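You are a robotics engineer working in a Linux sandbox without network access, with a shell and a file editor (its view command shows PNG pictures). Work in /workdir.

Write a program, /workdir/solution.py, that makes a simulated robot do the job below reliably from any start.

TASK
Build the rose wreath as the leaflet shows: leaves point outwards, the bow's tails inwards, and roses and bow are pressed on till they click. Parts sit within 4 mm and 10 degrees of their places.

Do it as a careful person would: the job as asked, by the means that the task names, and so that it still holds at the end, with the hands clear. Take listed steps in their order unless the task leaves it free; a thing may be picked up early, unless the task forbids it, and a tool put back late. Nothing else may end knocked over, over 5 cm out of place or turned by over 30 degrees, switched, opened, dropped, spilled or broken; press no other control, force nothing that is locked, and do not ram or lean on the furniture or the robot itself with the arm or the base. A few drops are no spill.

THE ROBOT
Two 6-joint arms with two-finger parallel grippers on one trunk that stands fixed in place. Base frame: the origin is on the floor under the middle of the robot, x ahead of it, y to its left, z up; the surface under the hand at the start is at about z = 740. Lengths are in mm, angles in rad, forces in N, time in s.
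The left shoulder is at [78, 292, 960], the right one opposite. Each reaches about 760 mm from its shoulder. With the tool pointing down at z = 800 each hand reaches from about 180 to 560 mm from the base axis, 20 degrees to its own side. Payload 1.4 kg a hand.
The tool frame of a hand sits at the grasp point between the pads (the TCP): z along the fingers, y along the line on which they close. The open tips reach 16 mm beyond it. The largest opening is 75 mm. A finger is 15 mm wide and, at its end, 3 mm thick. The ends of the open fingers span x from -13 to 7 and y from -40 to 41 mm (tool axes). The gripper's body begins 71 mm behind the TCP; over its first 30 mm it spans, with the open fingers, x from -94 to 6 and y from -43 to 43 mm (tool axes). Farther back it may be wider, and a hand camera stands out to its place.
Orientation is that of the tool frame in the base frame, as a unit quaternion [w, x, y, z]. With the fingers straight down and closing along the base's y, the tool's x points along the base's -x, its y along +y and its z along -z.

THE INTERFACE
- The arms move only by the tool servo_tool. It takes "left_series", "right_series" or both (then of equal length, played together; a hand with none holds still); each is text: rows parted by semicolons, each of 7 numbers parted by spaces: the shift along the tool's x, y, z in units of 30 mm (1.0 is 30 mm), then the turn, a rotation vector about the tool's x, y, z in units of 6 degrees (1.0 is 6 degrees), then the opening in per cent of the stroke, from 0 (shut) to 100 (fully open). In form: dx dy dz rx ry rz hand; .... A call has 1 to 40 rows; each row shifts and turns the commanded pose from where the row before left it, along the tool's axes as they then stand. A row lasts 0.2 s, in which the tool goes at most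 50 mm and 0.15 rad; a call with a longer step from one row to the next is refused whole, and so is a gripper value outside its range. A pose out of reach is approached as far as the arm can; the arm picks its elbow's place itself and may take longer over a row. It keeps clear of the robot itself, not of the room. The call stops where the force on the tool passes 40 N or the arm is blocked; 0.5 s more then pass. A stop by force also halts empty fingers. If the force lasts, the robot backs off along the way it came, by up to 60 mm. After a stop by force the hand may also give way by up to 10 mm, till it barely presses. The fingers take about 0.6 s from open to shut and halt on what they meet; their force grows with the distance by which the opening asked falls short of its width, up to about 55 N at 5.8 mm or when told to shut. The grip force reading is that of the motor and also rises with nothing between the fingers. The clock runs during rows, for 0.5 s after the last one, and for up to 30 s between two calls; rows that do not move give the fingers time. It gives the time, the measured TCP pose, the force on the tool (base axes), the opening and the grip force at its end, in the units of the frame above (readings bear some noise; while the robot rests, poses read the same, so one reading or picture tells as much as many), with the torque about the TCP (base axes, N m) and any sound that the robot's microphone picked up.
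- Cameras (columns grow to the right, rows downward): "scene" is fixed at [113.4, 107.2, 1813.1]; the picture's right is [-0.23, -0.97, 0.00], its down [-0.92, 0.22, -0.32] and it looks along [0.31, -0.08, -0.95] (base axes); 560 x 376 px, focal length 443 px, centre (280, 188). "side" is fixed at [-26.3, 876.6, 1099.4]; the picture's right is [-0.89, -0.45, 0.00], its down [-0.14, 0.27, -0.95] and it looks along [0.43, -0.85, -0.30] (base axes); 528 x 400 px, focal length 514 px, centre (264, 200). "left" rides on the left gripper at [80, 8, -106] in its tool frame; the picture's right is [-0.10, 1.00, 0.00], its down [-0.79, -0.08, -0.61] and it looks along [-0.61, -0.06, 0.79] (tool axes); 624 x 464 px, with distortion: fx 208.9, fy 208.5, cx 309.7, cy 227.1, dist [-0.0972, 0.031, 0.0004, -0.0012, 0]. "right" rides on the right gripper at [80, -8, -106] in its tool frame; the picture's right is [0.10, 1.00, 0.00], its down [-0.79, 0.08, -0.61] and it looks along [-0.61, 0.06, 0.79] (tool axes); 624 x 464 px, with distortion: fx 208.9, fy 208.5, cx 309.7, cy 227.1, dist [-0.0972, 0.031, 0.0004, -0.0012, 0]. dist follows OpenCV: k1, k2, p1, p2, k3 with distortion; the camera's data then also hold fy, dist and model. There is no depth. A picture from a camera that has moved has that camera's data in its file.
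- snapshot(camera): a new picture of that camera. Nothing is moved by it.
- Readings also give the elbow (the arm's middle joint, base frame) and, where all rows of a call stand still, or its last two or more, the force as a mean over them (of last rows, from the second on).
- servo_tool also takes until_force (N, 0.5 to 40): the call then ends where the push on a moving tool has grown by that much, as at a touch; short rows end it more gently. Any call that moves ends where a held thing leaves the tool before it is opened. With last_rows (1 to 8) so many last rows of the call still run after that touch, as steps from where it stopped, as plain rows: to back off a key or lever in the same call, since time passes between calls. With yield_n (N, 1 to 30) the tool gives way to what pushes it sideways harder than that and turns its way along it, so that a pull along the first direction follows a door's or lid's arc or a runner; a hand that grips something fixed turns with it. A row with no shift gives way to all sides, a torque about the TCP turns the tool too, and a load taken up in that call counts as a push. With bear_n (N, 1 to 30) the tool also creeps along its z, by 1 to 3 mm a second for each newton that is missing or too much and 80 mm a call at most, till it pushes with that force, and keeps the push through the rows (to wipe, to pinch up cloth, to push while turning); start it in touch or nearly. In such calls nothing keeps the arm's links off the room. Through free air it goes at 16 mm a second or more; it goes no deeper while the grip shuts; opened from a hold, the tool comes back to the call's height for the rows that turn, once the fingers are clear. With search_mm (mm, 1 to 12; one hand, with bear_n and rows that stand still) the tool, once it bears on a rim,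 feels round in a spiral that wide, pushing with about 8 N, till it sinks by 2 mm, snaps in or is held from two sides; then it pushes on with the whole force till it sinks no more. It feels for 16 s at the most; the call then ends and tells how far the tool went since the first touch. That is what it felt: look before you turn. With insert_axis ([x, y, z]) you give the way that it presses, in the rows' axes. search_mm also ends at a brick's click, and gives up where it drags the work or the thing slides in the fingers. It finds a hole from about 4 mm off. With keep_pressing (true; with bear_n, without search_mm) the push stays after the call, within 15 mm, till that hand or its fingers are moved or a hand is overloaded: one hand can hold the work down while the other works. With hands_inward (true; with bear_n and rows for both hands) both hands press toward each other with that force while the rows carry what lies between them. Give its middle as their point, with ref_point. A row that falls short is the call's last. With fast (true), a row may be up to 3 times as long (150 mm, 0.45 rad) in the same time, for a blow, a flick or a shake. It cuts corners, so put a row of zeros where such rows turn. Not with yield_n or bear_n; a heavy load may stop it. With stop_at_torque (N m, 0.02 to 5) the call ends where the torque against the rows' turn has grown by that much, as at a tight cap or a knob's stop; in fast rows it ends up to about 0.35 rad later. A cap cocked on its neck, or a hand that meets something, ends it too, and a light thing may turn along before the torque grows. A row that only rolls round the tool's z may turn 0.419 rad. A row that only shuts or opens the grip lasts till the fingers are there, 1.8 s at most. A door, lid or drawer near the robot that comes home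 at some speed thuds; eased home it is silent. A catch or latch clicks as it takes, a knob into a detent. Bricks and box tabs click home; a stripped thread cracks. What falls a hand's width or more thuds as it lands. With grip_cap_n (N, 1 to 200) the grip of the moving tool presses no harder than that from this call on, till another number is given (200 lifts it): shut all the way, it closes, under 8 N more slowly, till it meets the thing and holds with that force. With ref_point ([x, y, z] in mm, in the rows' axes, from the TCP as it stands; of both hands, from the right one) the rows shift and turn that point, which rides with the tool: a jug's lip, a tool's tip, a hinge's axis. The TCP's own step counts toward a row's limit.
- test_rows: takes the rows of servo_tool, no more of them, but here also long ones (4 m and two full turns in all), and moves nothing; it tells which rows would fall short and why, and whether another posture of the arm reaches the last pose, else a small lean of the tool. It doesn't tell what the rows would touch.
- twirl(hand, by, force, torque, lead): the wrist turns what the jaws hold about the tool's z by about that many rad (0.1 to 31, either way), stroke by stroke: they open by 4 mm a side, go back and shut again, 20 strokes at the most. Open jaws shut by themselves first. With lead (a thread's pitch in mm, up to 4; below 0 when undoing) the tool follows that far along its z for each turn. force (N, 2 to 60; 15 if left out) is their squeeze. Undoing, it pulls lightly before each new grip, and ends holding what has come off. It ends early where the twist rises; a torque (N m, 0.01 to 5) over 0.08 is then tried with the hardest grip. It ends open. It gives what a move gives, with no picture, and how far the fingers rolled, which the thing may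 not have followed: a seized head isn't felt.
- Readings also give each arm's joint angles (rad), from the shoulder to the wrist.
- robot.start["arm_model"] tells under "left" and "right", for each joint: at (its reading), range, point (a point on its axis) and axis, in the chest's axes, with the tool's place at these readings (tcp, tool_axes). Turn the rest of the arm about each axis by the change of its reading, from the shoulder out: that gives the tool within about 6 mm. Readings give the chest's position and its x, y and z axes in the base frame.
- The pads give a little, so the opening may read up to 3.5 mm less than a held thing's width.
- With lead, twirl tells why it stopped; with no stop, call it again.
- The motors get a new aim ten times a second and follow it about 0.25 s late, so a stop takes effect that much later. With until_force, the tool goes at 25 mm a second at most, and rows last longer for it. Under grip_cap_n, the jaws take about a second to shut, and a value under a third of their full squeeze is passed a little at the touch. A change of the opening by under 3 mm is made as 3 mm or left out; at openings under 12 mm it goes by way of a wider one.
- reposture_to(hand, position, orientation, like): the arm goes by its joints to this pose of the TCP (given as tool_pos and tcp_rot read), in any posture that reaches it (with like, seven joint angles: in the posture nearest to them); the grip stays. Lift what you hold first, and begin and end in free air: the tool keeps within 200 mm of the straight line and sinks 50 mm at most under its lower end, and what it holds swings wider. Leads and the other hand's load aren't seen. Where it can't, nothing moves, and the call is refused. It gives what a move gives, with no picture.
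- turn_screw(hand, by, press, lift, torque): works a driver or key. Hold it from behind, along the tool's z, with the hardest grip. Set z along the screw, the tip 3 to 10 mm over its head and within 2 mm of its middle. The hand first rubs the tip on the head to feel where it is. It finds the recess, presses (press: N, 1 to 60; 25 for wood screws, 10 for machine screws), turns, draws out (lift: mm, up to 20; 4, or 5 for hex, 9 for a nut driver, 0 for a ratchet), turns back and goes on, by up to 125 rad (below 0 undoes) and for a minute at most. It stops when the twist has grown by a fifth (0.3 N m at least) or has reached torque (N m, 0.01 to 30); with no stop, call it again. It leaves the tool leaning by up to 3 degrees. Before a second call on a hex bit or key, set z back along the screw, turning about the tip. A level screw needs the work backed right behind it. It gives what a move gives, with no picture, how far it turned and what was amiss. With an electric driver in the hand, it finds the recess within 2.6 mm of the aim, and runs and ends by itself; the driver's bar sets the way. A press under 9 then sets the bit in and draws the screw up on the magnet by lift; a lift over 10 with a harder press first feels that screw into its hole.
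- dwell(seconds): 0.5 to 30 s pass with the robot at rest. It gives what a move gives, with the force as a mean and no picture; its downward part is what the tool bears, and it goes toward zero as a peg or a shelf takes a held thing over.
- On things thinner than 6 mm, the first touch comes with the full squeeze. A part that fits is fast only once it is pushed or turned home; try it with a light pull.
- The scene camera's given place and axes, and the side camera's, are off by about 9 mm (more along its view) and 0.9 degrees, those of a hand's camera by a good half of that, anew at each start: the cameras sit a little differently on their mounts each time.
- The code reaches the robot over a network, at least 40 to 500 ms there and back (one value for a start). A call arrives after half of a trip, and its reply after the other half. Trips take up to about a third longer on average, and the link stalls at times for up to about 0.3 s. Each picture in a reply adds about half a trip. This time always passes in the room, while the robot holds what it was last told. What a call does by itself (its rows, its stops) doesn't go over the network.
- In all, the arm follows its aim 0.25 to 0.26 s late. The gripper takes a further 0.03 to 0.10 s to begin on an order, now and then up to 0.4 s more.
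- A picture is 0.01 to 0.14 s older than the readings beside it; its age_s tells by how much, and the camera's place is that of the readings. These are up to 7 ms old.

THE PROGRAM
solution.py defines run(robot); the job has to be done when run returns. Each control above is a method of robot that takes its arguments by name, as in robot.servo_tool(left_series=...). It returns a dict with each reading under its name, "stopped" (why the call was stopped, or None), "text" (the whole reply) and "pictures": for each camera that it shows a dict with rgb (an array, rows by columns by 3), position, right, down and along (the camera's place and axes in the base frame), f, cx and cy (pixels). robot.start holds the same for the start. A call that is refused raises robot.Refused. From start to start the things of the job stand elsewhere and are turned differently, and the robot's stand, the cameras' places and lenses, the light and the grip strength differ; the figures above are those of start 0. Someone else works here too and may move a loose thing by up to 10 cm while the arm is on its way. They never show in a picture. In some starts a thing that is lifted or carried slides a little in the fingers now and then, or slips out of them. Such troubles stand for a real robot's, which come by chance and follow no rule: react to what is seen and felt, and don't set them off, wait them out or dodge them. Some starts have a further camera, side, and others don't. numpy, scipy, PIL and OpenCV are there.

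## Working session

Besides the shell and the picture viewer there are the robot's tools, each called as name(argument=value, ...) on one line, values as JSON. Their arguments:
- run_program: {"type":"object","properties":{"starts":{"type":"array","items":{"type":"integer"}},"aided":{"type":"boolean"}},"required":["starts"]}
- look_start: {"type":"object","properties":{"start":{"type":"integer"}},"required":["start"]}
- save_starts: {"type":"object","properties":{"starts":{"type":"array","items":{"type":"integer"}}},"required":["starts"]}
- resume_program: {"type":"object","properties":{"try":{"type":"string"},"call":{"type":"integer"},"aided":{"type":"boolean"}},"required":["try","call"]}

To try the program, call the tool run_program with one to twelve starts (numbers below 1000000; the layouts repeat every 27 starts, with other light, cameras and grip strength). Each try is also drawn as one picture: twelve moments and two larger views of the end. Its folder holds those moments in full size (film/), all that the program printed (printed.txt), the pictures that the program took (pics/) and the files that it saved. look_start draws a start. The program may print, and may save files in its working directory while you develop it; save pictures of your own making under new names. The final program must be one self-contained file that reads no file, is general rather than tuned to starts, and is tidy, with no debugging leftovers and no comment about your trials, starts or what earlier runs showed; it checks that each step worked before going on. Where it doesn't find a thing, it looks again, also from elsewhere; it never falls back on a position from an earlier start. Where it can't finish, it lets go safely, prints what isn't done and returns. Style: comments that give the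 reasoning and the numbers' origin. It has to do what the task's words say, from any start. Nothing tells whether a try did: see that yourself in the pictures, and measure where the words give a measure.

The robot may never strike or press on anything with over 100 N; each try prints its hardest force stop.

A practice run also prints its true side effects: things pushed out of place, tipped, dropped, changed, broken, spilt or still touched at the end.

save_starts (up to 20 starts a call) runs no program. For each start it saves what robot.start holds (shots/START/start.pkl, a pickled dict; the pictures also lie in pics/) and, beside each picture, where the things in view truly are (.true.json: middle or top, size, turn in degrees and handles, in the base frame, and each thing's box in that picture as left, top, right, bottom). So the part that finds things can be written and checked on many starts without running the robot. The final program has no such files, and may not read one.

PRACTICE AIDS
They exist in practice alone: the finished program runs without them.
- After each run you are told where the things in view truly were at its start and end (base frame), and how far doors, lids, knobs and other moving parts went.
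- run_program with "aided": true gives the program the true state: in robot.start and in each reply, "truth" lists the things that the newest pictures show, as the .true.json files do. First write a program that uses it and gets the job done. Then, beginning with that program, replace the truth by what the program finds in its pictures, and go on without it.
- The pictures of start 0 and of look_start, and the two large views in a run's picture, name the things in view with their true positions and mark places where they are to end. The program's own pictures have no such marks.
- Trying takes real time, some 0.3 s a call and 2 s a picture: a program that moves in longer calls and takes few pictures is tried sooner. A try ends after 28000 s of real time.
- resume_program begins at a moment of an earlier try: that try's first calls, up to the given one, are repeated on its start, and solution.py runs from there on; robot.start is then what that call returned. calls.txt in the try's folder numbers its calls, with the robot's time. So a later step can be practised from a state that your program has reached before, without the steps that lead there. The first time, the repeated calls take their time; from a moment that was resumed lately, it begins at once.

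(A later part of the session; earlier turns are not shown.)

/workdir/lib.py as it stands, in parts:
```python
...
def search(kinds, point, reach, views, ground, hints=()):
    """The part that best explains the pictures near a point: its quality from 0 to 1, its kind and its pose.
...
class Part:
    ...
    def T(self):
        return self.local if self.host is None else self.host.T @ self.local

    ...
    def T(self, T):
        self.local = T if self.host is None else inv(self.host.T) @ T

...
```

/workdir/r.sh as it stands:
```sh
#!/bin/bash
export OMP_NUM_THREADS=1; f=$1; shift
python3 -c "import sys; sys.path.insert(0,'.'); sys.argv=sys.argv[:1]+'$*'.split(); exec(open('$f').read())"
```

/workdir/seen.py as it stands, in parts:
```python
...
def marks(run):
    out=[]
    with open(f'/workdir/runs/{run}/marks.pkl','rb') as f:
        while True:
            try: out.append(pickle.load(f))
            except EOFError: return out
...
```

```bash
cd /workdir && cat src/k_build.py; cat exps/edge.py
```

```text
# ---------------------------------------------------------------- the job

def is_there(guess):
    """Whether a picture bears a guess out, by its edges or else its colours, or shows too little of it to tell."""
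    return guess.share > 0.35 or guess.shown.sum() < 40 or cover(guess.shape, guess.views, guess.pivot, 0)(guess.T[None])[0] > 0.6


def edge_on(guess):
    """Whether a picture shows a leaf with its blades edge on: only its stem, a quarter of the outline, can then be matched."""
    return guess.shape is SHAPES["leaf"] and guess.share > 0.2 and facing(guess).max() < 0.35


class Builder:
    """Always works on the leaflet's first unfinished step, one move at a time, from what is known just then."""

    def __init__(self, robot):
        self.bench = Bench(robot)
        self.wreath = Wreath(self.bench)
        self.part = self.origin = None  # the part last handled, and the tool's pose where it was picked up
        self.obstacle = None  # a part that keeps the fingers from another one
        self.mishaps = 0  # with the part that is now in the fingers
        self.step = None  # the leaflet's step that is to be checked once it is done
        self.slides = 0  # attempts to true up the ring

    def loose_parts(self):
        return [part for part in self.bench.parts if not part.seat]

    def in_the_way(self, part):
        radius = WREATH_RADIUS if self.wreath.arcs else PLACE_RADIUS
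        return part is self.obstacle or distances(part, self.wreath.frame[None, :2, 3])[0] < radius and part.setbacks < 4

    def neighbour(self, part, reach):
        """The nearest loose part, or the next one if that has given trouble."""
        gaps = {each: distances(each, part.middle[None, :2])[0] for each in self.loose_parts() if each is not part}
        return min((each for each in gaps if gaps[each] < reach), key=lambda each: gaps[each] + 30 * each.setbacks, default=None)

    def blocker(self, part):
        """A loose part that keeps the hand from a plain grasp on another one, and can itself be taken well."""
        bench, others = self.bench, [each for each in self.loose_parts() if each is not part]
        grasp = plain_grasp(bench.arms, part, bench.heights(part, *others))
        for each in others if grasp else ():
            hinders = np.isinf(hindrance(*grasp, Heights().including([(each.shape, each.T)]), 0)[0])
            if hinders and each.setbacks < 3 and plain_grasp(bench.arms, each, bench.heights(each)):
                return each
        return None

    def holder(self, part):
        """The shape and pose of the arc or board in whose slot a part stands, if it does."""
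        wreath, boards = self.wreath, self.bench.calibration.boards
        for seat in wreath.seats:
            if seat.kind == part.kind == "leaf" and seat.quarter in wreath.arcs and gap(part.T, wreath.place(seat))[0] < TAB:
                return wreath.arcs[seat.quarter].shape, wreath.arcs[seat.quarter].T
        if slotted(part.shape, part.T):
            return BOARD, lying(boards[np.linalg.norm(boards[:, :2] - part.T[:2, 3], axis=1).argmin()])
        return None

    # ---- planning

    def ways(self, part):
        """All the ways to fit a part: the seat, a leaf's low side, and the poses to go through."""
        seats = [seat for seat in self.wreath.seats if seat.kind == part.kind and not seat.part]
        step = next(step for step in self.wreath.steps.values() if any(seat in step for seat in seats))
        places = [(seat, self.wreath.place(seat)) for seat in seats if seat in step]
        if part.kind == "looped":  # any heading will do at which the loop lies on the table
            turned = np.array([places[0][1] @ pose(rot_z(angle * DEG)) for angle in range(0, 360, 15)])
            return [(seats[0], 0, [T]) for T in turned[self.bench.ground.clears(turned, part.shape.sparse, 14, -1)]]
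        if part.kind == "leaf":
            tab = pose(None, [0, 0, -TAB])
            return [(seat, side, [T @ pose(leaf_tilt(side)) @ inv(tab), T]) for seat, T in places for side in (-1, 1)]
        return [(seat, 0, [T]) for seat, T in places]

    def planner(self, part, direct):
        """The ways to fit a part, and a planner that also knows some free spots to put it down on."""
        bench, middle = self.bench, self.wreath.frame[:3, 3]
        heights, boards = bench.heights(part), bench.calibration.boards
        reserved = Heights(heights.top.copy(), heights.table)
        reserved.top[reserved.within(middle, PLACE_RADIUS + 6)] = TABLE + 50
        # Parts are put down on, between or just behind the boards, where nothing else is kept.
        places = grid(boards[:, 0].mean() + np.arange(-130, 231, 12), np.arange(boards[1, 1] - 110, boards[0, 1] + 110, 12))
        room = np.maximum(reserved.room(places, TABLE), reserved.room(places, BOARD_TOP))
        size = np.ptp(part.shape.sparse[:, :2], axis=0).max() / 2
        costs = ramp(room, size + 35, size) + np.linalg.norm(places - middle[:2], axis=1) / 400
        costs[room <= min(size + 4, 40)] = np.inf
        if part is self.obstacle:
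            costs[np.linalg.norm(places - part.middle[:2], axis=1) < 100] = np.inf
        spots = []
        while len(spots) < 14 and np.isfinite(costs.min()):
            spots.append([*places[costs.argmin()], costs.min()])
            costs[np.linalg.norm(places - spots[-1][:2], axis=1) < 65] = np.inf
        # Both arms reach the inside of the ring, so an upright part can change hands there.
        if direct and len(self.wreath.arcs) == 4 and part.T[2, 2] > 0.7:
            reserved = Heights(np.where(reserved.within(middle, RING_IN), heights.top, reserved.top), heights.table)
            spots.append([*middle[:2], 1.2])
        spots, ways = np.reshape(spots, (-1, 3)), self.ways(part)
        spots[:, 2] += 1.5 * (cdist(spots[:, :2], np.reshape(part.stops, (-1, 2))) < 45).sum(1)  # lest it goes round in circles
        return ways, Planner(bench.arms, part, np.array([way[2] for way in ways]), direct, heights, reserved, spots)

    # ---- taking and leaving

    def approach(self, arm, part, T):
        """Bring the tool to a pose at a part.  A last picture on the way in corrects both poses; gives it and the tool's."""
        bench = self.bench
        bench.travel(arm, T @ pose(None, [0, 0, -APPROACH]))
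        view = bench.snap(arm)
        guess = Guess(part.shape, part.T, loose(1.5, 0.015), [view.behind(bench.around(part.middle, part))])
        fit([guess], ROUGH)
        say("    before", twist(part.T, guess.T, part.middle)[:3], guess.met.round(), guess.shown.round(), "%.2f" % cover(part.shape, guess.views, part.middle, 0)(guess.T[None])[0])  #DEV
        mark(guess.views, "before", (part.kind, guess.T))  #DEV
        # If it has been found again after a miss, this picture is at fault: it may shine, or lie before its own colour.
        seen = is_there(guess)
        part.missed = not (seen or edge_on(guess) or part.missed)
        if part.missed:
            raise Trouble("the %s may have been moved" % NAMES[part.kind])
        if seen:
            T, part.T = guess.T @ inv(part.T) @ T, guess.T
        arm.go(T @ pose(None, [0, 0, -APPROACH / 2]), 2.5, step=10)
        arm.go(T, 1.5, step=6)
        return view, T

    def push(self, part, arm, T, move):
        """Shove a part with shut fingers.  The joints' friction takes a stroke off its line by up to 5 mm;
        so the stroke is first begun in the air, and then aimed against the error that shows there."""
        arm.opening = 0
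        part.pushes, part.fumbles = part.pushes + 1, 0
        over = T @ pose(None, [0, 0, -APPROACH])
        self.bench.travel(arm, shifted(over, -14 * unit(move)))
        trim = arm.stroke(arm.tool, over, 0)
        _, T = self.approach(arm, part, T)
        # The tips brush the table with about 1 N, lest they pass over a blade; a board they would drag along.
        track = apply(T, [0, 0, 16]) + np.outer(np.linspace(0, 1, 12), move)
        if (self.bench.ground.under(track, 8) < TABLE + 1).all():
            T = shifted(T, -3.5 * UP)
        for done in range(3):
            say("    stroke", trim * 1000, (arm.tool - T)[:3, 3] - move * done / 3)  #DEV
            trim = 0.3 * trim + 0.7 * arm.stroke(shifted(T, move * done / 3), shifted(T, move * (done + 1) / 3), trim)
            if not arm.near(shifted(T, move * (done + 1) / 3), 10):  # something holds the fingers up
                break
            mark([self.bench.snap(arm)], "push", (part.kind, part.T))  #DEV
        part.T = shifted(part.T, unit(move) * max((arm.tool - T)[:3, 3] @ unit(move) - 15, 0))
        arm.go(arm.tool @ pose(None, [0, 0, -APPROACH]), step=8)

    def pick(self, arm, part, grasp, T):
        """Take a part up; unless it is surely held and free, it is left where it lay."""
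        grasps = grasps_of(part.kind)
        arm.opening = grasps.needs[grasp] / 0.75
        view, T = self.approach(arm, part, T)
        self.origin, lay = T, part.T
        miss = (inv(arm.tool) @ T)[:3, 3] * [1, 0, 1]  # the closing fingers take out the rest
        arm.hold = arm.anchor = shifted(inv(grasps.held[grasp].astype(float)), miss)
        arm.load, arm.grasp, self.mishaps = part, grasp, 0
        say("    miss", (inv(T) @ arm.tool)[:3, 3], miss)  #DEV
        with contextlib.suppress(*FAILURES):
            if np.linalg.norm(miss) < 5 and self.lift(arm, view):  # from farther off it would be held by its very edge, and fall
                part.fumbles = 0
                return
        part.failed.add((arm.side, grasps.grip[grasp]))
        part.fumbles += 1
        if arm.dropped:
            raise Trouble("the %s has slipped out" % NAMES[part.kind])
        with contextlib.suppress(Trouble):
            if arm.tool[2, 3] > T[2, 3] + 6:
                arm.go(shifted(T, UP), step=6)
        self.release(arm, lay)
        raise Trouble("the %s was not gripped well" % NAMES[part.kind])

    def lift(self, arm, before):
        """Shut the fingers and lift the part; the opening and a picture tell whether it is held."""
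        part, grasps = arm.load, grasps_of(arm.load.kind)
        arm.grip(0)
        say("    width", arm.width, grasps.widths[arm.grasp])  #DEV
        if abs(arm.width + 1 - grasps.widths[arm.grasp]) > 5:  # the pads give a little
            return False
        if self.holder(part) and not self.draw_out(arm, before, *self.holder(part)):
            return False
        arm.go(self.bench.raised(arm, arm.tool, self.origin[2, 3] + 30), step=8)
        held = held_pose(arm, [self.bench.snap(arm)])
        if is_there(held):
            arm.hold = arm.anchor = inv(arm.tool) @ held.T
        return is_there(held) or arm.width > 1.5 and (edge_on(held) or not grasps.fits[arm.grasp])  # a finger may hide most of it

    def draw_out(self, arm, before, shape, T):
        """Draw a leaf out of a thing's slot.

        It leans there as far as it can, so it is set upright first: jammed, it would lift the thing."""
        leaf, others = arm.tool @ arm.hold, [thing for thing in self.bench.things() if thing[0] is not shape]

        def in_place(view):
            guess = Guess(shape, T, loose(0.7, 0.003), [view.behind(others)], trust=on_top)
            fit([guess], (2, 2))
            return guess.share

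        for lean in (0, 0), (0, -2.5), (2.5, 0), (-2.5, 0), (0, 2.5):
            R = rot_z(heading_of(leaf)) @ rot(np.r_[lean, 0] * DEG)
            upright = pose(R, apply(leaf, -TAB / 2 * UP) + R @ (TAB / 2 * UP)) @ inv(arm.hold)
            arm.go(upright, step=2, touching=True)
            arm.go(shifted(upright, (TAB + 3) * UP), step=2, touching=True)
            shares = in_place(before), in_place(self.bench.snap(arm))
            say("    drawn out", shares)  #DEV
            if shares[1] > 0.65 * shares[0] - 0.1:
                return True
            arm.go(upright, step=2, touching=True)
        return False

    def release(self, arm, T=None):
        """Let go of the part and draw back; it is taken to lie as it was held, unless a pose is given."""
        part, arm.load = arm.load, None
        part.T = arm.tool @ arm.hold if T is None else T
        if arm.opening == 0:
            arm.grip(max(grasps_of(part.kind).needs[arm.grasp], arm.width + 10))
        arm.go(arm.tool @ pose(None, [0, 0, -APPROACH]), step=8)

    def put_down(self, arm, T):
        self.bench.travel(arm, self.bench.raised(arm, T, T[2, 3] + 20))
        arm.go(shifted(T, 5 * UP), 2.5, step=8)
        arm.go(T, step=3, touching=True)
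        self.release(arm)

    def fetch(self, kind, seats):
        """Choose a part, one that is in the way if there is any, look at it closely and pick it up."""
        wreath, parts = self.wreath, self.loose_parts()
        hindering = [part for part in parts if part.kind != kind and self.in_the_way(part)]
        parts = hindering or [part for part in parts if part.kind == kind]
        if not parts:
            self.part = None
            self.bench.hunt()
            if any(part.kind == kind for part in self.loose_parts()):
                return
            if kind in self.bench.lost:  # it may be half hidden by a neighbour, where it was last seen
                self.obstacle = self.neighbour(self.bench.lost[kind], 60)
                self.bench.parts.append(self.bench.lost.pop(kind))
            raise Trouble("no %s is found" % NAMES[kind])
        # The farthest part goes first, while there are the most seats to choose from.
        part = self.part = min(parts, key=lambda part: (
            part is not self.obstacle, part.setbacks // 2, part is not self.part, not self.in_the_way(part),
            -np.linalg.norm(part.middle - wreath.frame[:3, 3])))
        say("FETCH", part.kind, part.middle, "tilt %.0f" % (tilt_of(part.T) / DEG))  #DEV
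        near = [seat for seat in seats if seat.kind == part.kind and kind in ("plain", "leaf")
                and np.linalg.norm(apply(wreath.place(seat), part.shape.middle) - part.middle) < 40]
        views = self.bench.inspect(part, [wreath.place(seat) for seat in near])
        for seat in near:  # after a mishap it may be in its place all the same
            with contextlib.suppress(Trouble):
                if wreath.confirm(seat, part, views):
                    return wreath.fill(seat, part)
        planner = self.planner(part, part.kind == kind)[1]
        arm, grasp, T = planner.plan()
        cost = planner.cost  #DEV
        # A part easily slips from an awkward grasp.  So room is made for a plain one, or it is pushed to where there is room.
        if planner.easiest >= AWKWARD and part is not self.obstacle:
            self.obstacle = self.blocker(part)
            say("  blocker", self.obstacle and (self.obstacle.kind, self.obstacle.middle))  #DEV
            if self.obstacle:
                return
        hopeless = arm is None or planner.easiest >= AWKWARD and (arm.side, planner.grasps.grip[grasp]) in part.failed
        hopeless |= part.fumbles >= 2
        poor = hopeless or planner.easiest >= AWKWARD and planner.grasps.costs[grasp] >= 4
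        if poor and not self.holder(part) and part.pushes < 2 + hopeless * (1 + part.setbacks):
            outlook, *push = planner.push()
            say("  push %.1f" % outlook, "instead of %.1f" % cost, *([push[0].side, apply(push[1], [0, 0, 16]), push[2], push[1][:3, 2]] if push[0] else []))  #DEV
            if outlook < (np.inf if hopeless else 11):
                return self.push(part, *push)
        if arm is None:
            self.obstacle = self.neighbour(part, 110)
            raise Trouble("no grasp for the %s" % NAMES[part.kind])
        say("  plan %.1f" % cost, arm.side, "grip", grasps_of(part.kind).grip[grasp], "cost %.1f" % grasps_of(part.kind).costs[grasp], "lean %.0f" % (180 - tilt_of(T) / DEG), "room %.2f" % arm.room(T), "at", part.middle)  #DEV
        self.pick(arm, part, grasp, T)

    def bring(self, arm, kind):
        """Fit the held part if it is due and can be fitted as it is held; else put it down where it can be taken better."""
        part, wreath = arm.load, self.wreath
        ways, planner = self.planner(part, part.kind == kind and self.mishaps < 2)
        cost, _, T, number = planner.deliver(arm, np.array([arm.grasp]), inv(arm.hold)[None], np.zeros(1))
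        say("  BRING %.1f" % cost, "seat", None if number is None else (ways[number][0].quarter, ways[number][1]), *([] if T is None else [T[:3, 3], "lean %.0f" % (180 - tilt_of(T) / DEG), "room %.2f" % arm.room(T)]))  #DEV
        if not np.isfinite(cost) or self.mishaps > 3:
            self.put_down(arm, shifted(self.origin, UP))
            raise Trouble("no place for the %s" % NAMES[part.kind])
        self.obstacle = None
        if number is None:
            part.setbacks += 0.5
            part.stops.append(apply(T @ arm.hold, part.shape.middle)[:2])
            if planner.grasps.costs[arm.grasp] >= AWKWARD:  # if it falls as it lay, something else is tried
                part.failed.add((arm.side, planner.grasps.grip[arm.grasp]))
            return self.put_down(arm, T)
        seat, side, _ = ways[number]
        if kind == "looped":
            wreath.site = T @ arm.hold
            self.put_down(arm, T)
            self.bench.inspect(part)
            if not wreath.holds(seat, part.T):
                raise Trouble("the looped arc does not lie flat in its place")
            return wreath.fill(seat, part)
        fitting, seat.access = Fitting(wreath, arm, seat), (arm, planner.grasps.needs[arm.grasp], inv(wreath.place(seat)) @ T)
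        part.failed.add((arm.side, grasps_of(kind).grip[arm.grasp]))  # only matters if it has to be taken again
        if kind == "plain":
            fitting.join_arc()
        elif kind == "leaf":
            fitting.plant_leaf(side)
        else:
            fitting.press_on(T @ arm.hold)
        part.T = fitting.now
        wreath.fill(seat, part)
        self.release(arm)
        self.check(seat, fitting.views())

    def check(self, seat, views):
        """Make sure of a seat.

        A part that is not seen in it from any side is taken again, unless it has clicked on or carries others."""
        wreath, part = self.wreath, seat.part
        if wreath.confirm(seat, part, views):
            return
        if any(wreath.confirm(seat, part, self.bench.close_views(part.middle, count)) for count in (2, 3)):
            return
        if seat.kind in ("plain", "leaf") and not any(each.host is part for each in self.bench.parts):
            self.part = part
            wreath.empty(seat)
            raise Trouble("the %s does not sit in its place" % NAMES[seat.kind])
        print("In doubt: the %s on quarter %d." % (NAMES[seat.kind], seat.quarter))

    # ---- the whole

    def review(self):
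        """Look the whole wreath over, since fitting one part may have disturbed another."""
        self.step = None
        for quarter, arc in self.wreath.arcs.items():
            views = self.bench.close_views(arc.middle)
            for seat in self.wreath.seats:
                if seat.quarter == quarter and seat.part and seat.kind != "looped":
                    self.check(seat, views)

    def true_up(self):
        """The joints' play lets the ring shear, which takes the last arc up to 4 mm aside; tells whether that was put right.

        The arc is slid by its white rose, which can still be gripped as when it was fitted: its neighbours came before it."""
        bench, wreath = self.bench, self.wreath
        seat = next(seat for seat in wreath.steps["the white roses"] if seat.quarter == 2)
        self.check(seat, bench.close_views(wreath.frame[:3, 3]))
        aside = apply(inv(wreath.frame) @ wreath.arcs[2].T, [RING_MID, 0, 0])[1]
        say("  ASIDE %.1f" % aside, shear(bench.robot))  #DEV
        aside += FORCED.pop() if FORCED else 0  #DEV
        if abs(aside) < 1.5 or self.slides == 3:
            return False
        arm, width, tool = seat.access
        self.slides, self.step, arm.opening = self.slides + 1, "the bow", width / 0.75
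        bench.travel(arm, wreath.place(seat) @ tool @ pose(None, [0, 0, -APPROACH]))
        if not wreath.confirm(seat, seat.part, [bench.snap(arm)]):
            raise Trouble("the %s is not seen in its place" % NAMES[seat.kind])
        T = wreath.place(seat) @ tool
        arm.go(T, 1.2, step=6)
        try:
            arm.grip(0)
            # A fifth of the way is lost in the rose's play.
            arm.go(shifted(T, -1.2 * aside * wreath.frame[:3, 1]), 0.7, step=1, touching=True)
            say("  slid", -aside, arm.width, (arm.tool - T)[:3, 3] @ wreath.frame[:3, :3])  #DEV
        finally:
            arm.grip(width)
            arm.go(arm.tool @ pose(None, [0, 0, -APPROACH]), step=8)
        return True

    def recover(self):
        """Open a hand that has lost its part; that part is looked for below it."""
        for arm in self.bench.arms:
            if arm.dropped and arm.load:
                part, T = arm.load, arm.tool @ arm.hold
                part.T = resting(part.shape, T[None, :3, :3], apply(T, part.shape.middle)[None, :2], self.bench.ground)[0]
                arm.load = None
                arm.grip(min(grasps_of(part.kind).needs[arm.grasp], 75))
                self.bench.inspect(part)
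            arm.dropped = False

    def advance(self):
        """Make one move; tells whether there is more to do."""
        wreath = self.wreath
        if self.bench.scene_pose is None:
            self.survey()
        self.recover()
        if self.step and self.step not in wreath.undone():
            self.review()
        if not wreath.undone():
            return self.true_up()
        seats = [seat for seat in wreath.steps[wreath.undone()[0]] if not seat.part]
        holding = [arm for arm in self.bench.arms if arm.load]
        if holding:
            self.step = wreath.undone()[0] if wreath.arcs else None
            self.bring(holding[0], seats[0].kind)
        else:
            if not wreath.arcs:
                wreath.choose_site()
            self.fetch(seats[0].kind, seats)
        return True

    def survey(self):
        """Calibrate, and find the parts; what the first pictures do not show is looked for from elsewhere."""
        self.bench.recount(self.bench.calibrate())
        for _ in range(2):
            if self.bench.missing():
                self.bench.hunt()

    def build(self):
        """Go on till all is done, or a part has given too much trouble; a setback that no part is to blame for counts tenfold."""
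        setbacks = 0
        while setbacks < 60 and not (self.part and self.part.setbacks > 16):
            checkpoint(self)  #DEV
            try:
                if not self.advance():
                    return
            except FAILURES as trouble:
                print("Setback:", trouble)
                if not isinstance(trouble, Trouble): say(traceback.format_exc())  #DEV
                say("SETBACK", trouble)  #DEV
                setbacks, self.mishaps = setbacks + (1 if self.part else 10), self.mishaps + 1
                if self.part:
                    self.part.setbacks += 1

    def finish(self):
        """Let go of any part where it came from, and take both hands away."""
        for arm in self.bench.arms:
            with contextlib.suppress(*FAILURES):
                if arm.load:
                    self.put_down(arm, shifted(self.origin, UP))
        for arm in 2 * self.bench.arms:  # the one may have stood in the other's way
            with contextlib.suppress(*FAILURES):
                self.bench.park(arm)
        print("Not done: " + ", ".join(self.wreath.undone()) + "." if self.wreath.undone() else "The wreath is built.")


def run(robot):
    builder = Builder(robot)
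    builder.build()
    builder.finish()
_grip=Arm.grip
def grip(self,width):
    if width==0 and self.load:
        v=BB.bench.snap(self); mark([v],'pre',(self.load.kind,self.load.T))
        say('    at grip: part in tool',(inv(self.tool)@self.load.T)[:3,3],'force',self.force,'tool',self.tool[:3,3])
    _grip(self,width)
    if width==0 and self.load:
        v=BB.bench.snap(self); mark([v],'post',(self.load.kind,self.tool@self.hold))
Arm.grip=grip
def leaf_truth():
    ROBOT.snapshot(camera='scene')
    return [(t['centre'],t['yaw'],t.get('tilt')) for t in ROBOT.truth if 'leaf s' in t['name'] and t['centre'][0]<260]
def run(robot):
    global ROBOT,BB
    cv2.setNumThreads(1)
    ROBOT=Counted(robot); BB=b=Builder(ROBOT); b.survey(); b.wreath.choose_site(); checkpoint(b)
    for n in range(4):
        try:
            part=min((p for p in b.bench.parts if p.kind=='leaf'),key=lambda p:p.middle[0])
            if part.middle[0]>260: break
            b.part=part; b.bench.inspect(part); checkpoint(b)
            pl=b.planner(part,False)[1]; arm,g,T=pl.plan()
            if arm is None: say('no grasp'); break
            say('PLAN %.1f'%pl.cost,arm.side,'grip',pl.grasps.grip[g],'cost %.1f'%pl.grasps.costs[g],'lean %.0f'%(180-tilt_of(T)/DEG),part.middle,'tilt %.0f'%(tilt_of(part.T)/DEG),leaf_truth())
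            b.pick(arm,part,g,T); print('ok',end=' ')
            arm.go(shifted(b.origin,5*UP),2.5,step=8); arm.go(shifted(b.origin,UP),1.0,step=3); b.release(arm)
        except FAILURES as e: print(e,end='; '); say('SETBACK',e)
```

```bash
cd /workdir && grep -n -i -B2 -A22 "def leaf" src/d_shapes.py | head -120; cat tmp/picks.py; ./log.sh 066 "PLAN\|at grip\|width\|SETBACK" | head -80
```

```text
81-
82-
83:def leaf_pieces():
84-    """The frame is where the tab meets the collar, z up the stem and x towards the blades' tips."""
85-    pieces = [block("black", [-1.2, -2.95, -TAB], [1.2, 2.95, 0]), block("black", [-1.5, -3.45, 0], [1.5, 3.45, 8.5])]
86-    s = np.array([0, 0.08, 0.2, 0.34, 0.5, 0.66, 0.8, 0.92, 1])
87-    half = 9.39 * np.abs(np.sin(np.pi * s ** 0.85)) ** 0.83 + np.where(s == 0, 1.5, 0.15)
88-    rib = 7.49 + 27.25 * s - 16.24 * s * s + 1.59 * s * (1 - s) * (1 - 2 * s)
89-    blade = np.stack([np.c_[48.16 * s, k * half - 4 * s * (1 - s), rib + 0.14 * abs(k) * half] for k in (-1, 0, 1)], 1)
90-    blade = blade @ rot_z(0.32).T + [-1.07, 1.66, 0]
91-    return pieces + [sheet("green", blade * [1, side, 1]) for side in (-1, 1)]
92-
93-
94-def rose_pieces(colour):
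95-    """The frame is at the mouth of the socket, z up through the flower."""
96-    profile = ((12.9, 7.6), (17.0, 15), (22.5, 19.3), (17.9, 27), (12.3, 30))
97-    return [prism("green", circle(13.1, 0, 20), circle(13.1, 7.6, 20)), prism(colour, *(circle(r, z, 20) for r, z in profile))]
98-
99-
100-def bow_pieces():
101-    """The frame is at the mouth of the socket, z up, the tails towards -x."""
102-    knot = [(-6.8, 8), (-9.7, 18), (-6.8, 27), (0, 28), (6.8, 27), (9.7, 18), (6.8, 8)]
103-    loop = [(3, 16.8), (24.9, 8.4), (29.3, 11.1), (31.3, 16.5), (29.3, 22.7), (24.9, 25.8)]
104-    tail = [(-5.6, 2.9, 13.7, 4.6), (-18.4, 9.3, 13.6, 5.8), (-32.2, 16.2, 9.6, 7.3), (-46, 23, 13, 8.7)]
105-    pieces = [prism("red", circle(12.9, 0, 20), circle(12.9, 8, 20)),
import glob,re,collections
import numpy as np
st=collections.defaultdict(list)
for f in sorted(glob.glob('/workdir/runs/0*/log.txt')):
    run=f.split('/')[-2]
    if not '056'<=run<'066': continue
    L=open(f).read().split('\n'); kind=tilt=None
    for i,l in enumerate(L):
        m=re.search(r'FETCH (\w+) .* tilt (\d+)',l)
        if m: kind,tilt=m[1],int(m[2])
        m=re.search(r'plan (\S+) (\w+) grip (\d+) cost (\S+) lean (\d+) room (\S+)',l)
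        if m:
            res=None; mv=None; w=None
            for k in L[i+1:i+40]:
                if 'width' in k and w is None: w=k.split()[2]
                h=re.search(r'held \d+ \[([^\]]*)\]',k)
                if h and mv is None: mv=np.linalg.norm([float(x) for x in h[1].split()][:3])
                if 'BRING' in k: res='ok'; break
                if 'SETBACK' in k: res='bad' if 'gripped' in k else 'slip' if ('slipped' in k or 'left the' in k) else None; break
            if res: st[('rose' if kind in('orange','white') else 'arc' if kind in('plain','looped') else kind,int(m[3]) if kind=='leaf' or int(m[3])<2 else 2,float(m[4]))].append((res,run,l.split()[0],w,mv,m[5],tilt))
for k in sorted(st):
    v=st[k]; bad=[x for x in v if x[0]=='bad']; mv=[x[4] for x in v if x[4] is not None]
    if len(v)>=4 or bad: print(k,len(v),'bad',len(bad),'slip',sum(x[0]=='slip' for x in v),'move p50/p90',np.percentile(mv,[50,90]).round(1) if mv else '',[(x[1][:3]+x[1][9:],x[2],x[3],x[5]) for x in bad][:4])grep: /workdir/runs/066/log.txt: No such file or directory
```

```bash
cd /workdir && cat src/b_arm.py
```

```text
# ---------------------------------------------------------------- the arms

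class Trouble(Exception):
    """A step did not work; it is begun again from a fresh look."""


FAILURES = (Trouble, ValueError, IndexError, cv2.error)  # the last three come from a fit or a choice with nothing to go by


class Arm:
    """One arm: where its tool truly is, and how to bring it to a place in spite of the friction in its joints."""

    BIAS = np.array([0.0, 2.0, 3.0, 0.0, 0.0, 0.0]) / 1000  # the middle of each joint's friction band, reading minus command
    STIFFNESS = np.array([80.0, 80, 80, 20, 10, 10])  # N m per rad, from the torques read while pressing
    STILL = np.array([0.7, 0.7, 1.0, 1.5, 2.0, 4.0]) / 1000  # smaller joint moves (0.3 mm at the tool) are left out
    # The errors of the readings, as usual value and spread: six numbers each for the joints' zeros, their backlash
    # and their sag per metre of lever, and for the seats of the shoulder and of the camera.
    USUAL = np.r_[np.zeros(6), -0.003, -0.002, -0.0005, -0.0005, -0.0013, -0.0008, np.zeros(18)]
    SPREAD = np.r_[[0.04] * 6, [0.0007] * 6, 1e-6, 0.02, 0.05, 0.05, 0.02, 1e-6,
                   4, 3, 4, 0.006, 0.018, 0.006, 5, 5, 6, 0.007, 0.007, 0.007]

    def __init__(self, robot, side):
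        self.robot, self.side, self.sign = robot, side, 1 if side == "left" else -1
        self.kin = Kinematics(robot.start["arm_model"][side], np.array(robot.start["chest position"]))
        self.shoulder = pose(None, [*self.kin.foot, self.kin.shoulder[1]])
        self.errors = self.USUAL.copy()
        self.slack = np.zeros(6)  # the side of its backlash on which each joint lies, -1 to 1
        self.opening = 100.0
        self.load = self.grasp = None  # the part in the fingers, and the grasp's number
        self.hold = self.anchor = None  # its pose in the tool frame: as last seen, and as it was last known from all sides
        self.dropped = self.clicked = False
        self.parking = pose(rot_z(0.9 * self.sign) @ TOOL_DOWN, [200, 520 * self.sign, 930])  # out of the scene camera's way
        self.q = None
        self.take(robot.start)
        self.command = self.read
        self.mount = inv(self.read) @ camera_pose(robot.start["pictures"][side])

    # ---- where it is

    def take(self, reply):
        self.reply = reply
        w, x, y, z = reply[self.side + "_tcp_rot"]
        self.note(pose(Rotation.from_quat([x, y, z, w]).as_matrix(), reply[self.side + "_tool_pos"]))
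        self.width = reply[self.side + "_width"]
        self.force = np.array(reply.get(self.side + "_mean force", reply[self.side + "_ft_force"]))
        self.clicked |= bool(re.search("snap|click", str(reply.get("heard"))))

    def note(self, read):
        q = self.kin.inverse(read)
        if self.q is not None:
            self.slack = np.clip(self.slack + (q - self.q) / 0.004, -1, 1)
        self.read, self.q = read, q

    def seat(self):
        return self.shoulder @ small(self.errors[18:24]) @ inv(self.shoulder)

    def bends(self, q, slack):
        """What each of the joints' 18 errors is multiplied by."""
        return np.array([np.ones(6), slack, self.kin.jacobian(q)[2] / 1000])

    def bend(self, q, slack):
        return (self.bends(q, slack) * self.errors[:18].reshape(3, 6)).sum(0)

    @property
    def tool(self):
        return self.seat() @ self.kin.forward(self.q + self.bend(self.q, self.slack))

    @property
    def eye(self):
        """The camera in the tool frame."""
        return self.mount @ small(self.errors[24:])

    def camera(self, q, slack):
        """The camera's true pose at these readings, and its move for a unit of each error."""
        bends, seat = self.bends(q, slack), self.seat()
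        tool, points, axes = self.kin.chain(q + (bends * self.errors[:18].reshape(3, 6)).sum(0))
        T = seat @ tool @ self.eye
        joints = screws(axes @ seat[:3, :3].T, apply(seat, points), T[:3, 3])
        return T, np.hstack([*(joints * bends[:, None]), freedoms(self.shoulder, T[:3, 3]), freedoms(T, T[:3, 3])])

    def posture(self, T):
        """Readings at which the tool truly has this pose (or these poses), without the backlash."""
        q = self.kin.inverse(inv(self.seat()) @ T)
        return q - self.bend(np.reshape(q, (-1, 6))[-1], np.zeros(6))

    def room(self, T):
        return self.kin.margin(self.posture(T))

    # ---- moving

    def band(self, q):
        """A joint only starts once its command leads by enough to break its friction, so it rests in a band round the command.

        These are the half widths, from steps to and fro; they grow with the weight that the shoulder and the wrist bear."""
        angles = (q - self.kin.at) * self.kin.signs
        upper, pitch, side = np.abs(np.sin([angles[1], angles[1:4].sum(), angles[4]]))
        return np.array([7, 16 + 14 * upper, 15, 11 + 9.5 * pitch, 11 + 8 * side, 10.5]) / 1000

    def send(self, poses, lag=50.0):
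        """Play commanded poses, cut into rows within the limits of 50 mm and 0.15 rad; the tool may stay behind by lag."""
        rows = [self.command]
        for T in poses:
            start = rows[-1]
            distance, angle = gap(start, T)
            count = int(max(distance / 48, angle / 0.145)) + 1
            rows += [between(start, T, (i + 1) / count) for i in range(count)]
        for begin in range(1, len(rows), 40):
            series, command = [], self.command
            for T in rows[begin:begin + 40]:
                step = inv(command) @ T
                move = np.r_[step[:3, 3].round(1), rotvec(step[:3, :3]).round(3)]  # the robot keeps no finer steps
                series.append(" ".join(f"{x:.6f}" for x in [*move[:3] / 30, *move[3:] / (6 * DEG), self.opening]))
                command = command @ small(move)
            try:
                self.take(self.robot.servo_tool(**{self.side + "_series": "; ".join(series)}))
            except self.robot.Refused as refusal:
                raise Trouble("a move was refused: %s" % refusal) from refusal
            self.command = command
            if self.reply["stopped"]:
                self.stopped(rows[begin - 1:])
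            if max(np.multiply(gap(self.read, self.command), [1, 300])) > lag:
                behind = (self.read - self.command)[:3, 3]
                # Either something holds the hand back, and the strain is to be taken off, or the robot has cut the rows short.
                if np.linalg.norm(behind) > 25 and self.force @ unit(behind) > 4 and "out of reach" not in self.reply["text"]:
                    self.send([self.read] * 3, np.inf)
                    raise Trouble("the %s arm is held up" % self.side)
                self.command = self.read
                raise Trouble("the %s arm fell short" % self.side)

    def stopped(self, rows):
        """After a stop the command is the measured pose, or lies on that row's line as far along as the tool got."""
        why, self.command = self.reply["stopped"], self.read
        told = re.search(r"row (\d+)", why)
        if told and "measured" not in why:
            start, end = rows[min(int(told[1]), len(rows) - 1) - 1:][:2]
            way = unit(end[:3, 3] - start[:3, 3])
            self.command = shifted(start, way * ((self.read - start)[:3, 3] @ way))
        self.dropped |= "left the tool" in why
        raise Trouble(why)

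    def follow(self, path, lead=1.0, rest=2, touching=False, trim=0.0):
        """Run through postures, each joint's command leading by its friction band, and by a trim if one is given."""
        if not self.kin.reaches(path[-1]):
            raise Trouble("a place is out of the %s arm's reach" % self.side)
        before, band = self.q, self.band(path[-1])
        held = np.clip(self.kin.inverse(self.command) - self.q + self.BIAS, -0.6 * band, 0.6 * band)
        poses, way, run = [], np.zeros(6), np.zeros(6)
        for q in path:
            moves = np.abs(q - before) > self.STILL
            turned = moves & (np.sign(q - before) != way)
            way = np.where(moves, np.sign(q - before), way)
            run = np.where(turned, 0, run) + np.where(moves, np.abs(q - before), 0)
            before = np.where(moves, q, before)
            poses.append(self.kin.forward(before - self.BIAS + np.where(way == 0, held, lead * way * band + trim)))
        self.send(poses + poses[-1:] * rest)
        # The command is not reported.  A joint that has run rests at the edge of its band, which shows it.
        aim = self.kin.inverse(self.command)
        miss = self.q - self.BIAS + way * band - aim
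        belief = np.where(np.abs(miss) > 0.015, 0.7, 0.25) * (run > 0.03) * (not touching)
        self.command = self.kin.forward(aim + belief * miss)

    def go(self, T, within=None, step=40.0, touching=False, done=None):
        """Move along a straight line; with a tolerance, stop a little short and then settle."""
        if within is None or not self.near(T, 4):
            path = self.posture(line(self.tool, T, step))
            self.follow(path - self.errors[6:12] * np.sign(path[-1] - self.q), 1.0 if within is None else 0.85, touching=touching)
        if within is not None:
            self.settle(T, within, done or (lambda: self.near(T, within)))

    def near(self, T, within):
        distance, angle = gap(self.tool, T)
        return max(distance, 70 * angle) < within

    def settle(self, T, within, done):
        """Nudge each joint's command till the tool is near enough; a joint that must turn back first crosses its band."""
        goal, moved, band = self.posture(T), np.ones(6, bool), self.band(self.q)
        for _ in range(10):
            if done() or not self.kin.reaches(goal):
                break
            miss = goal - self.q - self.errors[6:12] * self.slack
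            if _ > 5: say("      settle", (miss * 1000).round(), ((self.kin.inverse(self.command) - self.q + self.BIAS) * 1000).round(), self.force)  #DEV
            lead = self.kin.inverse(self.command) - self.q + self.BIAS
            way, before = np.sign(miss), self.q
            pushed = way * lead + np.abs(miss) * 0.8 + np.where(moved, 0, 0.12 * band)
            pushed = np.maximum(pushed, 0.6 * band + 0.6 * np.abs(miss))
            wanted = np.abs(miss) > self.STILL * within * 1.2
            lead = np.where(wanted, way * np.minimum(pushed, 1.7 * band + np.abs(miss)), np.clip(lead, -0.6 * band, 0.6 * band))
            aim = self.kin.forward(self.q - self.BIAS + lead)
            self.send([between(self.command, aim, 0.7)] + [aim] * 3)
            moved = ~wanted | (way * (self.q - before) > 0.3 * np.abs(miss))

    def stroke(self, A, B, trim):
        """Move slowly from one pose to another; gives the trim that would have ended it exactly there."""
        path = self.posture(line(A, B, 3))
        self.follow(path, touching=True, trim=trim)
        return trim + path[-1] - self.q

    def swoop(self, point):
        """How a point in the hand moves for a turn of the shoulder that takes it down."""
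        _, joints, axes = self.kin.chain(self.q)
        return np.cross(axes[1], point - joints[1])

    def sink(self, point, depth):
        """Lower a point in the hand by the shoulder alone, till it is so much deeper or is held up.

        The way is slanted, but true to 0.3 mm; if all joints take part, their friction bends it by 1 to 3 mm."""
        rest, band, lever = self.q, self.band(self.q)[1], -self.swoop(point)[2]
        own, sunk, lead = apply(inv(self.tool), point), 0.0, 0.8 * band
        while sunk < depth - 0.7 and lead < 1.7 * band + depth / lever:
            step, before = min(depth - sunk, 4.0), sunk
            lead += step / lever
            aim = self.kin.forward(rest - self.BIAS + lead * np.eye(6)[1])
            self.send([between(self.command, aim, 0.7)] + [aim] * 3)
            sunk = (point - apply(self.tool, own))[2]
            say("      sink %.1f lead %.0f" % (sunk, lead * 1000), self.force)  #DEV
            if before > 1.2 and sunk - before < 0.25 * step:
                break

    def swing(self, T):
        """Move with all joints turning evenly, which never leaves their ranges."""
        goal = self.posture(T)
        count = int(np.abs((goal - self.q) * [1, 1, 1, 0.8, 0.6, 0.6]).max() / 0.07) + 1
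        self.follow(np.linspace(self.q, goal, count + 1)[1:])

    def grip(self, width):
        self.opening = np.clip(width / 0.75, 0, 100)
        self.send([self.command] * 5, np.inf)

    def strain(self, point, force):
        """How far each joint's command has to lie past its place for the hand to push on a point with a force."""
        read, joints, axes = self.kin.chain(self.q)
        return force @ screws(axes, joints, apply(read @ inv(self.tool), point))[:3] / 1000 / self.STIFFNESS

    def press(self, point, forces):
        """Push a point of the held part straight down, ever harder, till it clicks; strained so, the wrist does not tilt."""
        rest, strain = self.q, self.strain(point, -UP)
        with contextlib.suppress(Trouble):  # so far from its command, the arm may be stopped as blocked
            for force in forces:
                if not self.clicked:
                    self.send([self.kin.forward(rest + force * strain)] * 5, np.inf)
                    say('      press', force, self.force.round(1), ((self.q - rest) * 1000).round(), self.reply.get("heard"))  #DEV
        self.send([self.kin.forward(rest)] * 4)
```

```bash
cd /workdir && cat log.sh; ls runs | tail -8; ls runs/066* | head; for d in runs/066*; do echo $d; grep -E "PLAN|at grip|width|SETBACK|miss|before" $d/log.txt | cut -c1-220; done; cat tmp/pp.py; cat seen.py
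```

```text
# log.sh RUN [grep -E pattern] : log without the routine lines
grep -v -E "^ *[0-9]+ +(find|--- cpu|measure|holds|before|width|held 0|settle)" /workdir/runs/$1/log.txt | grep -E "${2:-.}" | cut -c1-${3:-170} | sed -E 's/  +/ /g'
065_start210
065_start211
066_start1014
066_start1041
066_start1068
066_start1095
066_start1122
066_start204
runs/066_start1014:
calls.txt
film
film.png
log.txt
marks.pkl
pics
printed.txt
solution.py
state70.pkl
runs/066_start1014
  75 PLAN 5.4 right grip 0 cost 0.6 lean 34 [ 212.5 -138.   741. ] tilt 34 [([209.0, -138.0, 742.0], -178.0, 34)]
  78     before [-1.1 -0.4  0.1] [185.] [202.] 0.90
  81     miss [-0.2 -0.7 -0.5] [0.2 0.  0.5]
  82     at grip: part in tool [-25.1   0.7  -1.9] force [ 0.8 -0.3  1.7] tool [ 209.6 -139.2  762. ]
  84     width 0.0 37.2
  86 SETBACK the leaf was not gripped well
  95 SETBACK the leaf is not where it was
runs/066_start1041
  71 PLAN 5.4 right grip 0 cost 0.6 lean 34 [ 211.7 -138.9  741.3] tilt 33 [([209.0, -139.0, 742.0], -178.0, 34)]
  74     before [-0.   0.8  0.5] [198.] [216.] 0.90
  76     miss [-1.3  0.3 -0.4] [ 1.3 -0.   0.4]
  77     at grip: part in tool [-23.8  -0.6  -1.9] force [ 0.4 -0.5  1.7] tool [ 211.2 -137.6  761.9]
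  79     width 0.0 37.2
  81 SETBACK the leaf was not gripped well
  91 SETBACK the leaf is not where it was
runs/066_start1068
  54 PLAN 5.4 right grip 0 cost 0.6 lean 34 [ 212.4 -139.8  741.6] tilt 33 [([209.0, -139.0, 742.0], -178.0, 34)]
  57     before [-0.5 -0.1  0.6] [184.] [203.] 0.91
  60     miss [-1.1 -0.6 -0.8] [1.1 0.  0.8]
  61     at grip: part in tool [-24.    0.6  -1.7] force [ 2.4 -0.7  3.3] tool [ 211.3 -140.7  762.7]
  63     width 0.0 37.2
  65 SETBACK the leaf was not gripped well
  78 SETBACK the leaf is not where it was
runs/066_start1095
  76 PLAN 6.2 right grip 0 cost 0.6 lean 35 [ 212.8 -138.4  740.6] tilt 33 [([209.0, -139.0, 742.0], -178.0, 34)]
  79     before [0.4 1.2 0.6] [185.] [203.] 0.90
  89     miss [ 1.  -0.8 -0.8] [-1.   0.   0.8]
  90     at grip: part in tool [-26.4   1.   -1.8] force [ 0.4 -3.9  9.7] tool [ 210.8 -138.2  763.1]
  92     width 0.0 37.2
  95 SETBACK the leaf was not gripped well
 104 SETBACK the leaf is not where it was
runs/066_start1122
  53 PLAN 5.4 right grip 0 cost 0.6 lean 34 [ 212.8 -138.1  741.7] tilt 33 [([209.0, -139.0, 742.0], -178.0, 34)]
  56     before [-1.1  0.2  0.4] [187.] [204.] 0.91
  68     miss [-0.2 -1.6 -1.1] [0.2 0.  1.1]
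  69     at grip: part in tool [-24.7   1.8  -1.7] force [-0.8 -4.7  8.9] tool [ 210.7 -139.8  763. ]
  72 SETBACK the leaf was not gripped well
  83 SETBACK the leaf is not where it was
runs/066_start204
  53 PLAN 5.4 right grip 0 cost 0.6 lean 34 [ 212.1 -139.1  741.6] tilt 33 [([209.0, -139.0, 742.0], -178.0, 34)]
  56     before [-0.1  0.5  0.8] [184.] [202.] 0.90
  68     miss [-1.4 -1.5 -0.7] [1.4 0.  0.7]
  69     at grip: part in tool [-23.7   1.4  -1.8] force [4.1 0.9 3.3] tool [ 211.7 -140.2  762.5]
  71     width 35.4 37.2
  89 PLAN 5.4 right grip 0 cost 0.6 lean 33 [ 209.4 -139.1  740.9] tilt 34 [([206.0, -139.0, 742.0], -174.0, 34)]
  93     before [0.9 0.5 0.6] [183.] [203.] 0.88
  95     miss [ 0.6 -0.8 -0.7] [-0.6  0.   0.7]
  96     at grip: part in tool [-25.5   0.9  -2.2] force [ 1.6 -1.2  3.4] tool [ 208.1 -139.4  762.4]
  98     width 35.1 37.2
 113 PLAN 7.4 right grip 1 cost 2.1 lean 23 [ 204.4 -139.4  739.3] tilt 38 [([201.0, -139.0, 740.0], -172.0, 38)]
 116     before [-0.4 -0.3  0.8] [191.] [210.] 0.86
 118     miss [-0.3 -1.   0.2] [ 0.3  0.  -0.2]
 119     at grip: part in tool [ 0.2  1.  12.8] force [ 0.6 -0.3  1.8] tool [ 228.6 -136.9  761.7]
 121     width 6.1 6.9
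 136 PLAN 7.0 right grip 1 cost 1.8 lean 20 [ 203.2 -138.4  739.1] tilt 40 [([200.0, -138.0, 739.0], -177.0, 39)]
 140     before [-0.5  0.6  0.9] [192.] [215.] 0.89
 143     miss [-0.3 -0.7  1. ] [ 0.2  0.  -1. ]
 144     at grip: part in tool [ 0.1  1.  10. ] force [-0.1 -0.8 -2.2] tool [ 225.7 -137.7  759.9]
 146     width 5.8 6.9
from seen import *
run=sys.argv[1]; X=np.array(eval(sys.argv[2]),float); lo,hi=map(int,sys.argv[3].split('-')); size=float(sys.argv[4]) if len(sys.argv)>4 else 140
snaps=[(int(l.split()[0]),l.split()[1]) for l in open(f'/workdir/runs/{run}/calls.txt') if 'snapshot' in l]
ims=[]
for c,t in snaps:
    if not lo<=c<=hi: continue
    p=picture(run,c); v=View(p,wood=np.zeros(2)); px,ok=v.sees(X[None]); d=np.linalg.norm(v.T[:3,3]-X)
    if ok[0] and d<330:
        im,f=zoom(p,X,size,280,v.T,True); im=gamma(im,.7); cv2.putText(im,'%d %ss d%.0f'%(c,t,d),(4,16),0,.5,(0,255,255),1); ims.append(im)
print(len(ims)); montage(ims[:25],'/workdir/tmp/seen.png',5)
import sys,os
from dev import *
def marks(run):
    out=[]
    with open(f'/workdir/runs/{run}/marks.pkl','rb') as f:
        while True:
            try: out.append(pickle.load(f))
            except EOFError: return out
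def picture(run,call,cam=None):
    snaps=[int(l.split()[0]) for l in open(f'/workdir/runs/{run}/calls.txt') if 'snapshot' in l]
    files=sorted(glob.glob(f'/workdir/runs/{run}/pics/*.png'),key=lambda f:int(os.path.basename(f).split('_')[0]))
    base=files[snaps.index(call)-len(snaps)][:-4]; assert cam is None or base.endswith(cam),base
    p=json.load(open(base+'.json')); p['rgb']=cv2.imread(base+'.png')[...,::-1].copy(); return p
def overlay(v,items,X,size,W=310):
    im,f=zoom(v.picture,X,size,W,v.T,True); im=gamma(im,.7)
    for sh,T in items:
        c=sh.outline(v,T)[0]
        if len(c):
            for u in f(apply(T,sh.marks[c])): cv2.circle(im,tuple((u*16).astype(int)),9,(255,0,255),-1,cv2.LINE_AA,4)
    return im
if __name__=='__main__':
    # seen.py run size(0=auto) calls(a-b,c,...) [cols] [focus x,y,z]: zoomed overlays of marked pictures
    run=sys.argv[1]; size=float(sys.argv[2]); cols=int(sys.argv[4]) if len(sys.argv)>4 else 4; ims=[]
    spans=[[int(x) for x in s.split('-')] for s in sys.argv[3].split(',')]
    for l in {(l['call'],l['tag'][:4]):l for l in marks(run)}.values():
        if len(sys.argv)>6 and not l['tag'].startswith(sys.argv[6]): continue
        if not l['items'] or not any(s[0]<=l['call']<=s[-1] for s in spans): continue
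        v=View(picture(run,l['call'],l['cam']),l['T']); k,T=l['items'][0]
        im=overlay(v,[(SHAPES[k],T) for k,T in l['items']],apply(T,eval(sys.argv[5]) if len(sys.argv)>5 and sys.argv[5]!='-' else SHAPES[k].middle),size or (190 if k in('plain','looped') else 90),1400//cols); cv2.putText(im,'%d %s %s'%(l['call'],l['cam'][0],l['tag']),(4,16),0,.5,(0,255,255),1); ims.append(im)
    montage(ims[:24],'/workdir/tmp/seen.png',cols)
```

```bash
cd /workdir && export OMP_NUM_THREADS=1 && cat > tmp/picks2.py <<'E'
import glob,re,collections,pickle
import numpy as np
from seen import marks
def unit(v): return v/np.linalg.norm(v)
rows=[]
for f in sorted(glob.glob('/workdir/runs/0*/log.txt')):
    run=f.split('/')[-2]
    if not '050'<=run<'066': continue
    L=open(f).read().split('\n'); kind=tilt=None
    try: M={m['call']:m for m in marks(run) if m['tag']=='before'}
    except Exception: continue
    for i,l in enumerate(L):
        m=re.search(r'FETCH (\w+) .* tilt (\d+)',l)
        if m: kind,tilt=m[1],int(m[2])
        m=re.search(r'plan (\S+) (\w+) grip (\d+) cost (\S+) lean (\d+) room (\S+)',l)
        if m and kind=='leaf' and m[3]=='0':
            res=None; call=None; w=None; miss=None; mv=None
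            for k in L[i+1:i+40]:
                if ' before' in k and call is None: call=int(k.split()[0])
                if 'width' in k and w is None: w=k.split()[2]
                h=re.search(r'miss \[([^\]]*)\]',k)
                if h and miss is None: miss=[float(x) for x in h[1].split()]
                h=re.search(r'held \d+ \[([^\]]*)\]',k)
                if h and mv is None: mv=np.linalg.norm([float(x) for x in h[1].split()][:3])
                if 'BRING' in k: res='ok'; break
                if 'SETBACK' in k: res='bad' if 'gripped' in k else 'slip' if ('slipped' in k or 'left the' in k) else None; break
            if res and call in M:
                cam=M[call]['T']; P=M[call]['items'][0][1]
                s=1 if m[2]=='left' else -1
                mount=np.array([[-.1*s,1,0],[-.79,-.08*s,-.61],[-.61,-.06*s,.79]]).T
                R=cam[:3,:3]@mount.T
                z=P[:3,:3].T@R[:,2]
                rows.append((float(m[4]),np.degrees(np.arctan2(z[0],-z[2])),res,run,call,w,tilt,miss,mv))
st=collections.defaultdict(list)
for r in rows: st[(r[0] if r[0]<1 else 2, int(np.floor((r[1]+7.5)/15))*15)].append(r)
for k in sorted(st):
    v=st[k]; mv=[x[8] for x in v if x[8] is not None]
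    print(k,len(v),'bad',sum(x[2]=='bad' for x in v),'slip',sum(x[2]=='slip' for x in v),np.percentile(mv,[50,90]).round(1) if mv else '',[(x[3][:3]+x[3][9:],x[4],x[5],x[6],x[7]) for x in v if x[2]=='bad'][:3])
E
./r.sh tmp/picks2.py
```

```text
(0.0, -30) 1 bad 0 slip 0 [0.3 0.3] []
(0.0, -15) 3 bad 0 slip 0 [0.5 2.2] []
(0.0, 0) 20 bad 0 slip 0 [0.8 2.7] []
(0.0, 15) 34 bad 0 slip 0 [0.8 1.4] []
(0.0, 30) 43 bad 1 slip 0 [0.9 1.5] [('05982', 618, '36.0', 3, None)]
(0.1, 0) 5 bad 0 slip 0 [0.8 2.1] []
(0.1, 15) 20 bad 0 slip 0 [0.6 1.3] []
(0.1, 30) 157 bad 0 slip 0 [0.6 1.2] []
(0.1, 45) 10 bad 0 slip 0 [0.6 1.5] []
(0.2, -30) 1 bad 0 slip 0 [0.5 0.5] []
(0.2, -15) 7 bad 0 slip 0 [0.7 1.3] []
(0.2, 0) 61 bad 0 slip 0 [0.7 1.5] []
(0.2, 15) 246 bad 0 slip 0 [0.8 1.5] []
(0.2, 30) 104 bad 1 slip 0 [0.8 1.5] [('063132', 855, '50.5', 4, None)]
(0.2, 45) 32 bad 1 slip 0 [0.7 1.4] [('05850', 540, '4.0', 33, None)]
(0.2, 60) 18 bad 0 slip 1 [0.8 1.3] []
(0.2, 75) 8 bad 0 slip 0 [0.6 1.8] []
(0.2, 120) 1 bad 1 slip 0  [('05743', 822, '1.5', 158, None)]
(0.6, -30) 1 bad 0 slip 0 [0.2 0.2] []
(0.6, -15) 8 bad 1 slip 0 [0.9 2.7] [('062125', 564, '50.6', 32, None)]
(0.6, 0) 21 bad 0 slip 0 [0.8 1.5] []
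(0.6, 15) 10 bad 1 slip 0 [0.8 2.1] [('0515', 1054, '0.0', 17, None)]
(0.6, 30) 10 bad 2 slip 0 [0.8 0.9] [('05744', 421, '36.2', 3, None), ('063148', 748, '0.0', 19, None)]
(0.6, 45) 4 bad 1 slip 0 [1.6 2.1] [('062120', 82, '27.6', 33, None)]
(0.6, 60) 7 bad 0 slip 0 [0.6 1.8] []
(0.6, 75) 9 bad 1 slip 1 [0.8 1.1] [('05742', 623, '0.0', 35, None)]
(0.6, 90) 2 bad 0 slip 0 [0.8 1.2] []
(2, -30) 1 bad 0 slip 0 [1. 1.] []
(2, -15) 5 bad 2 slip 0 [2.8 4.6] [('0515', 1080, '34.0', 17, None), ('05985', 708, '0.9', 33, None)]
(2, 0) 7 bad 0 slip 0 [1.7 2.7] []
(2, 15) 9 bad 1 slip 0 [1.9 2.5] [('063143', 485, '0.0', 33, None)]
(2, 30) 16 bad 2 slip 0 [2.6 3.6] [('05728', 633, '0.0', 33, None), ('06086', 758, '2.7', 34, None)]
(2, 45) 9 bad 4 slip 0 [2.4 4.3] [('0564', 627, '2.4', 33, None), ('05731', 678, '0.0', 33, None), ('06086', 496, '0.0', 34, None)]
(2, 60) 2 bad 1 slip 0 [4. 4.] [('063142', 644, '2.0', 34, None)]
(2, 75) 17 bad 4 slip 0 [2.5 4.5] [('05834', 638, '54.5', 33, None), ('06096', 450, '35.9', 33, None), ('06096', 607, '52.8', 33, None)]
(2, 90) 1 bad 0 slip 0 [4.5 4.5] []
```

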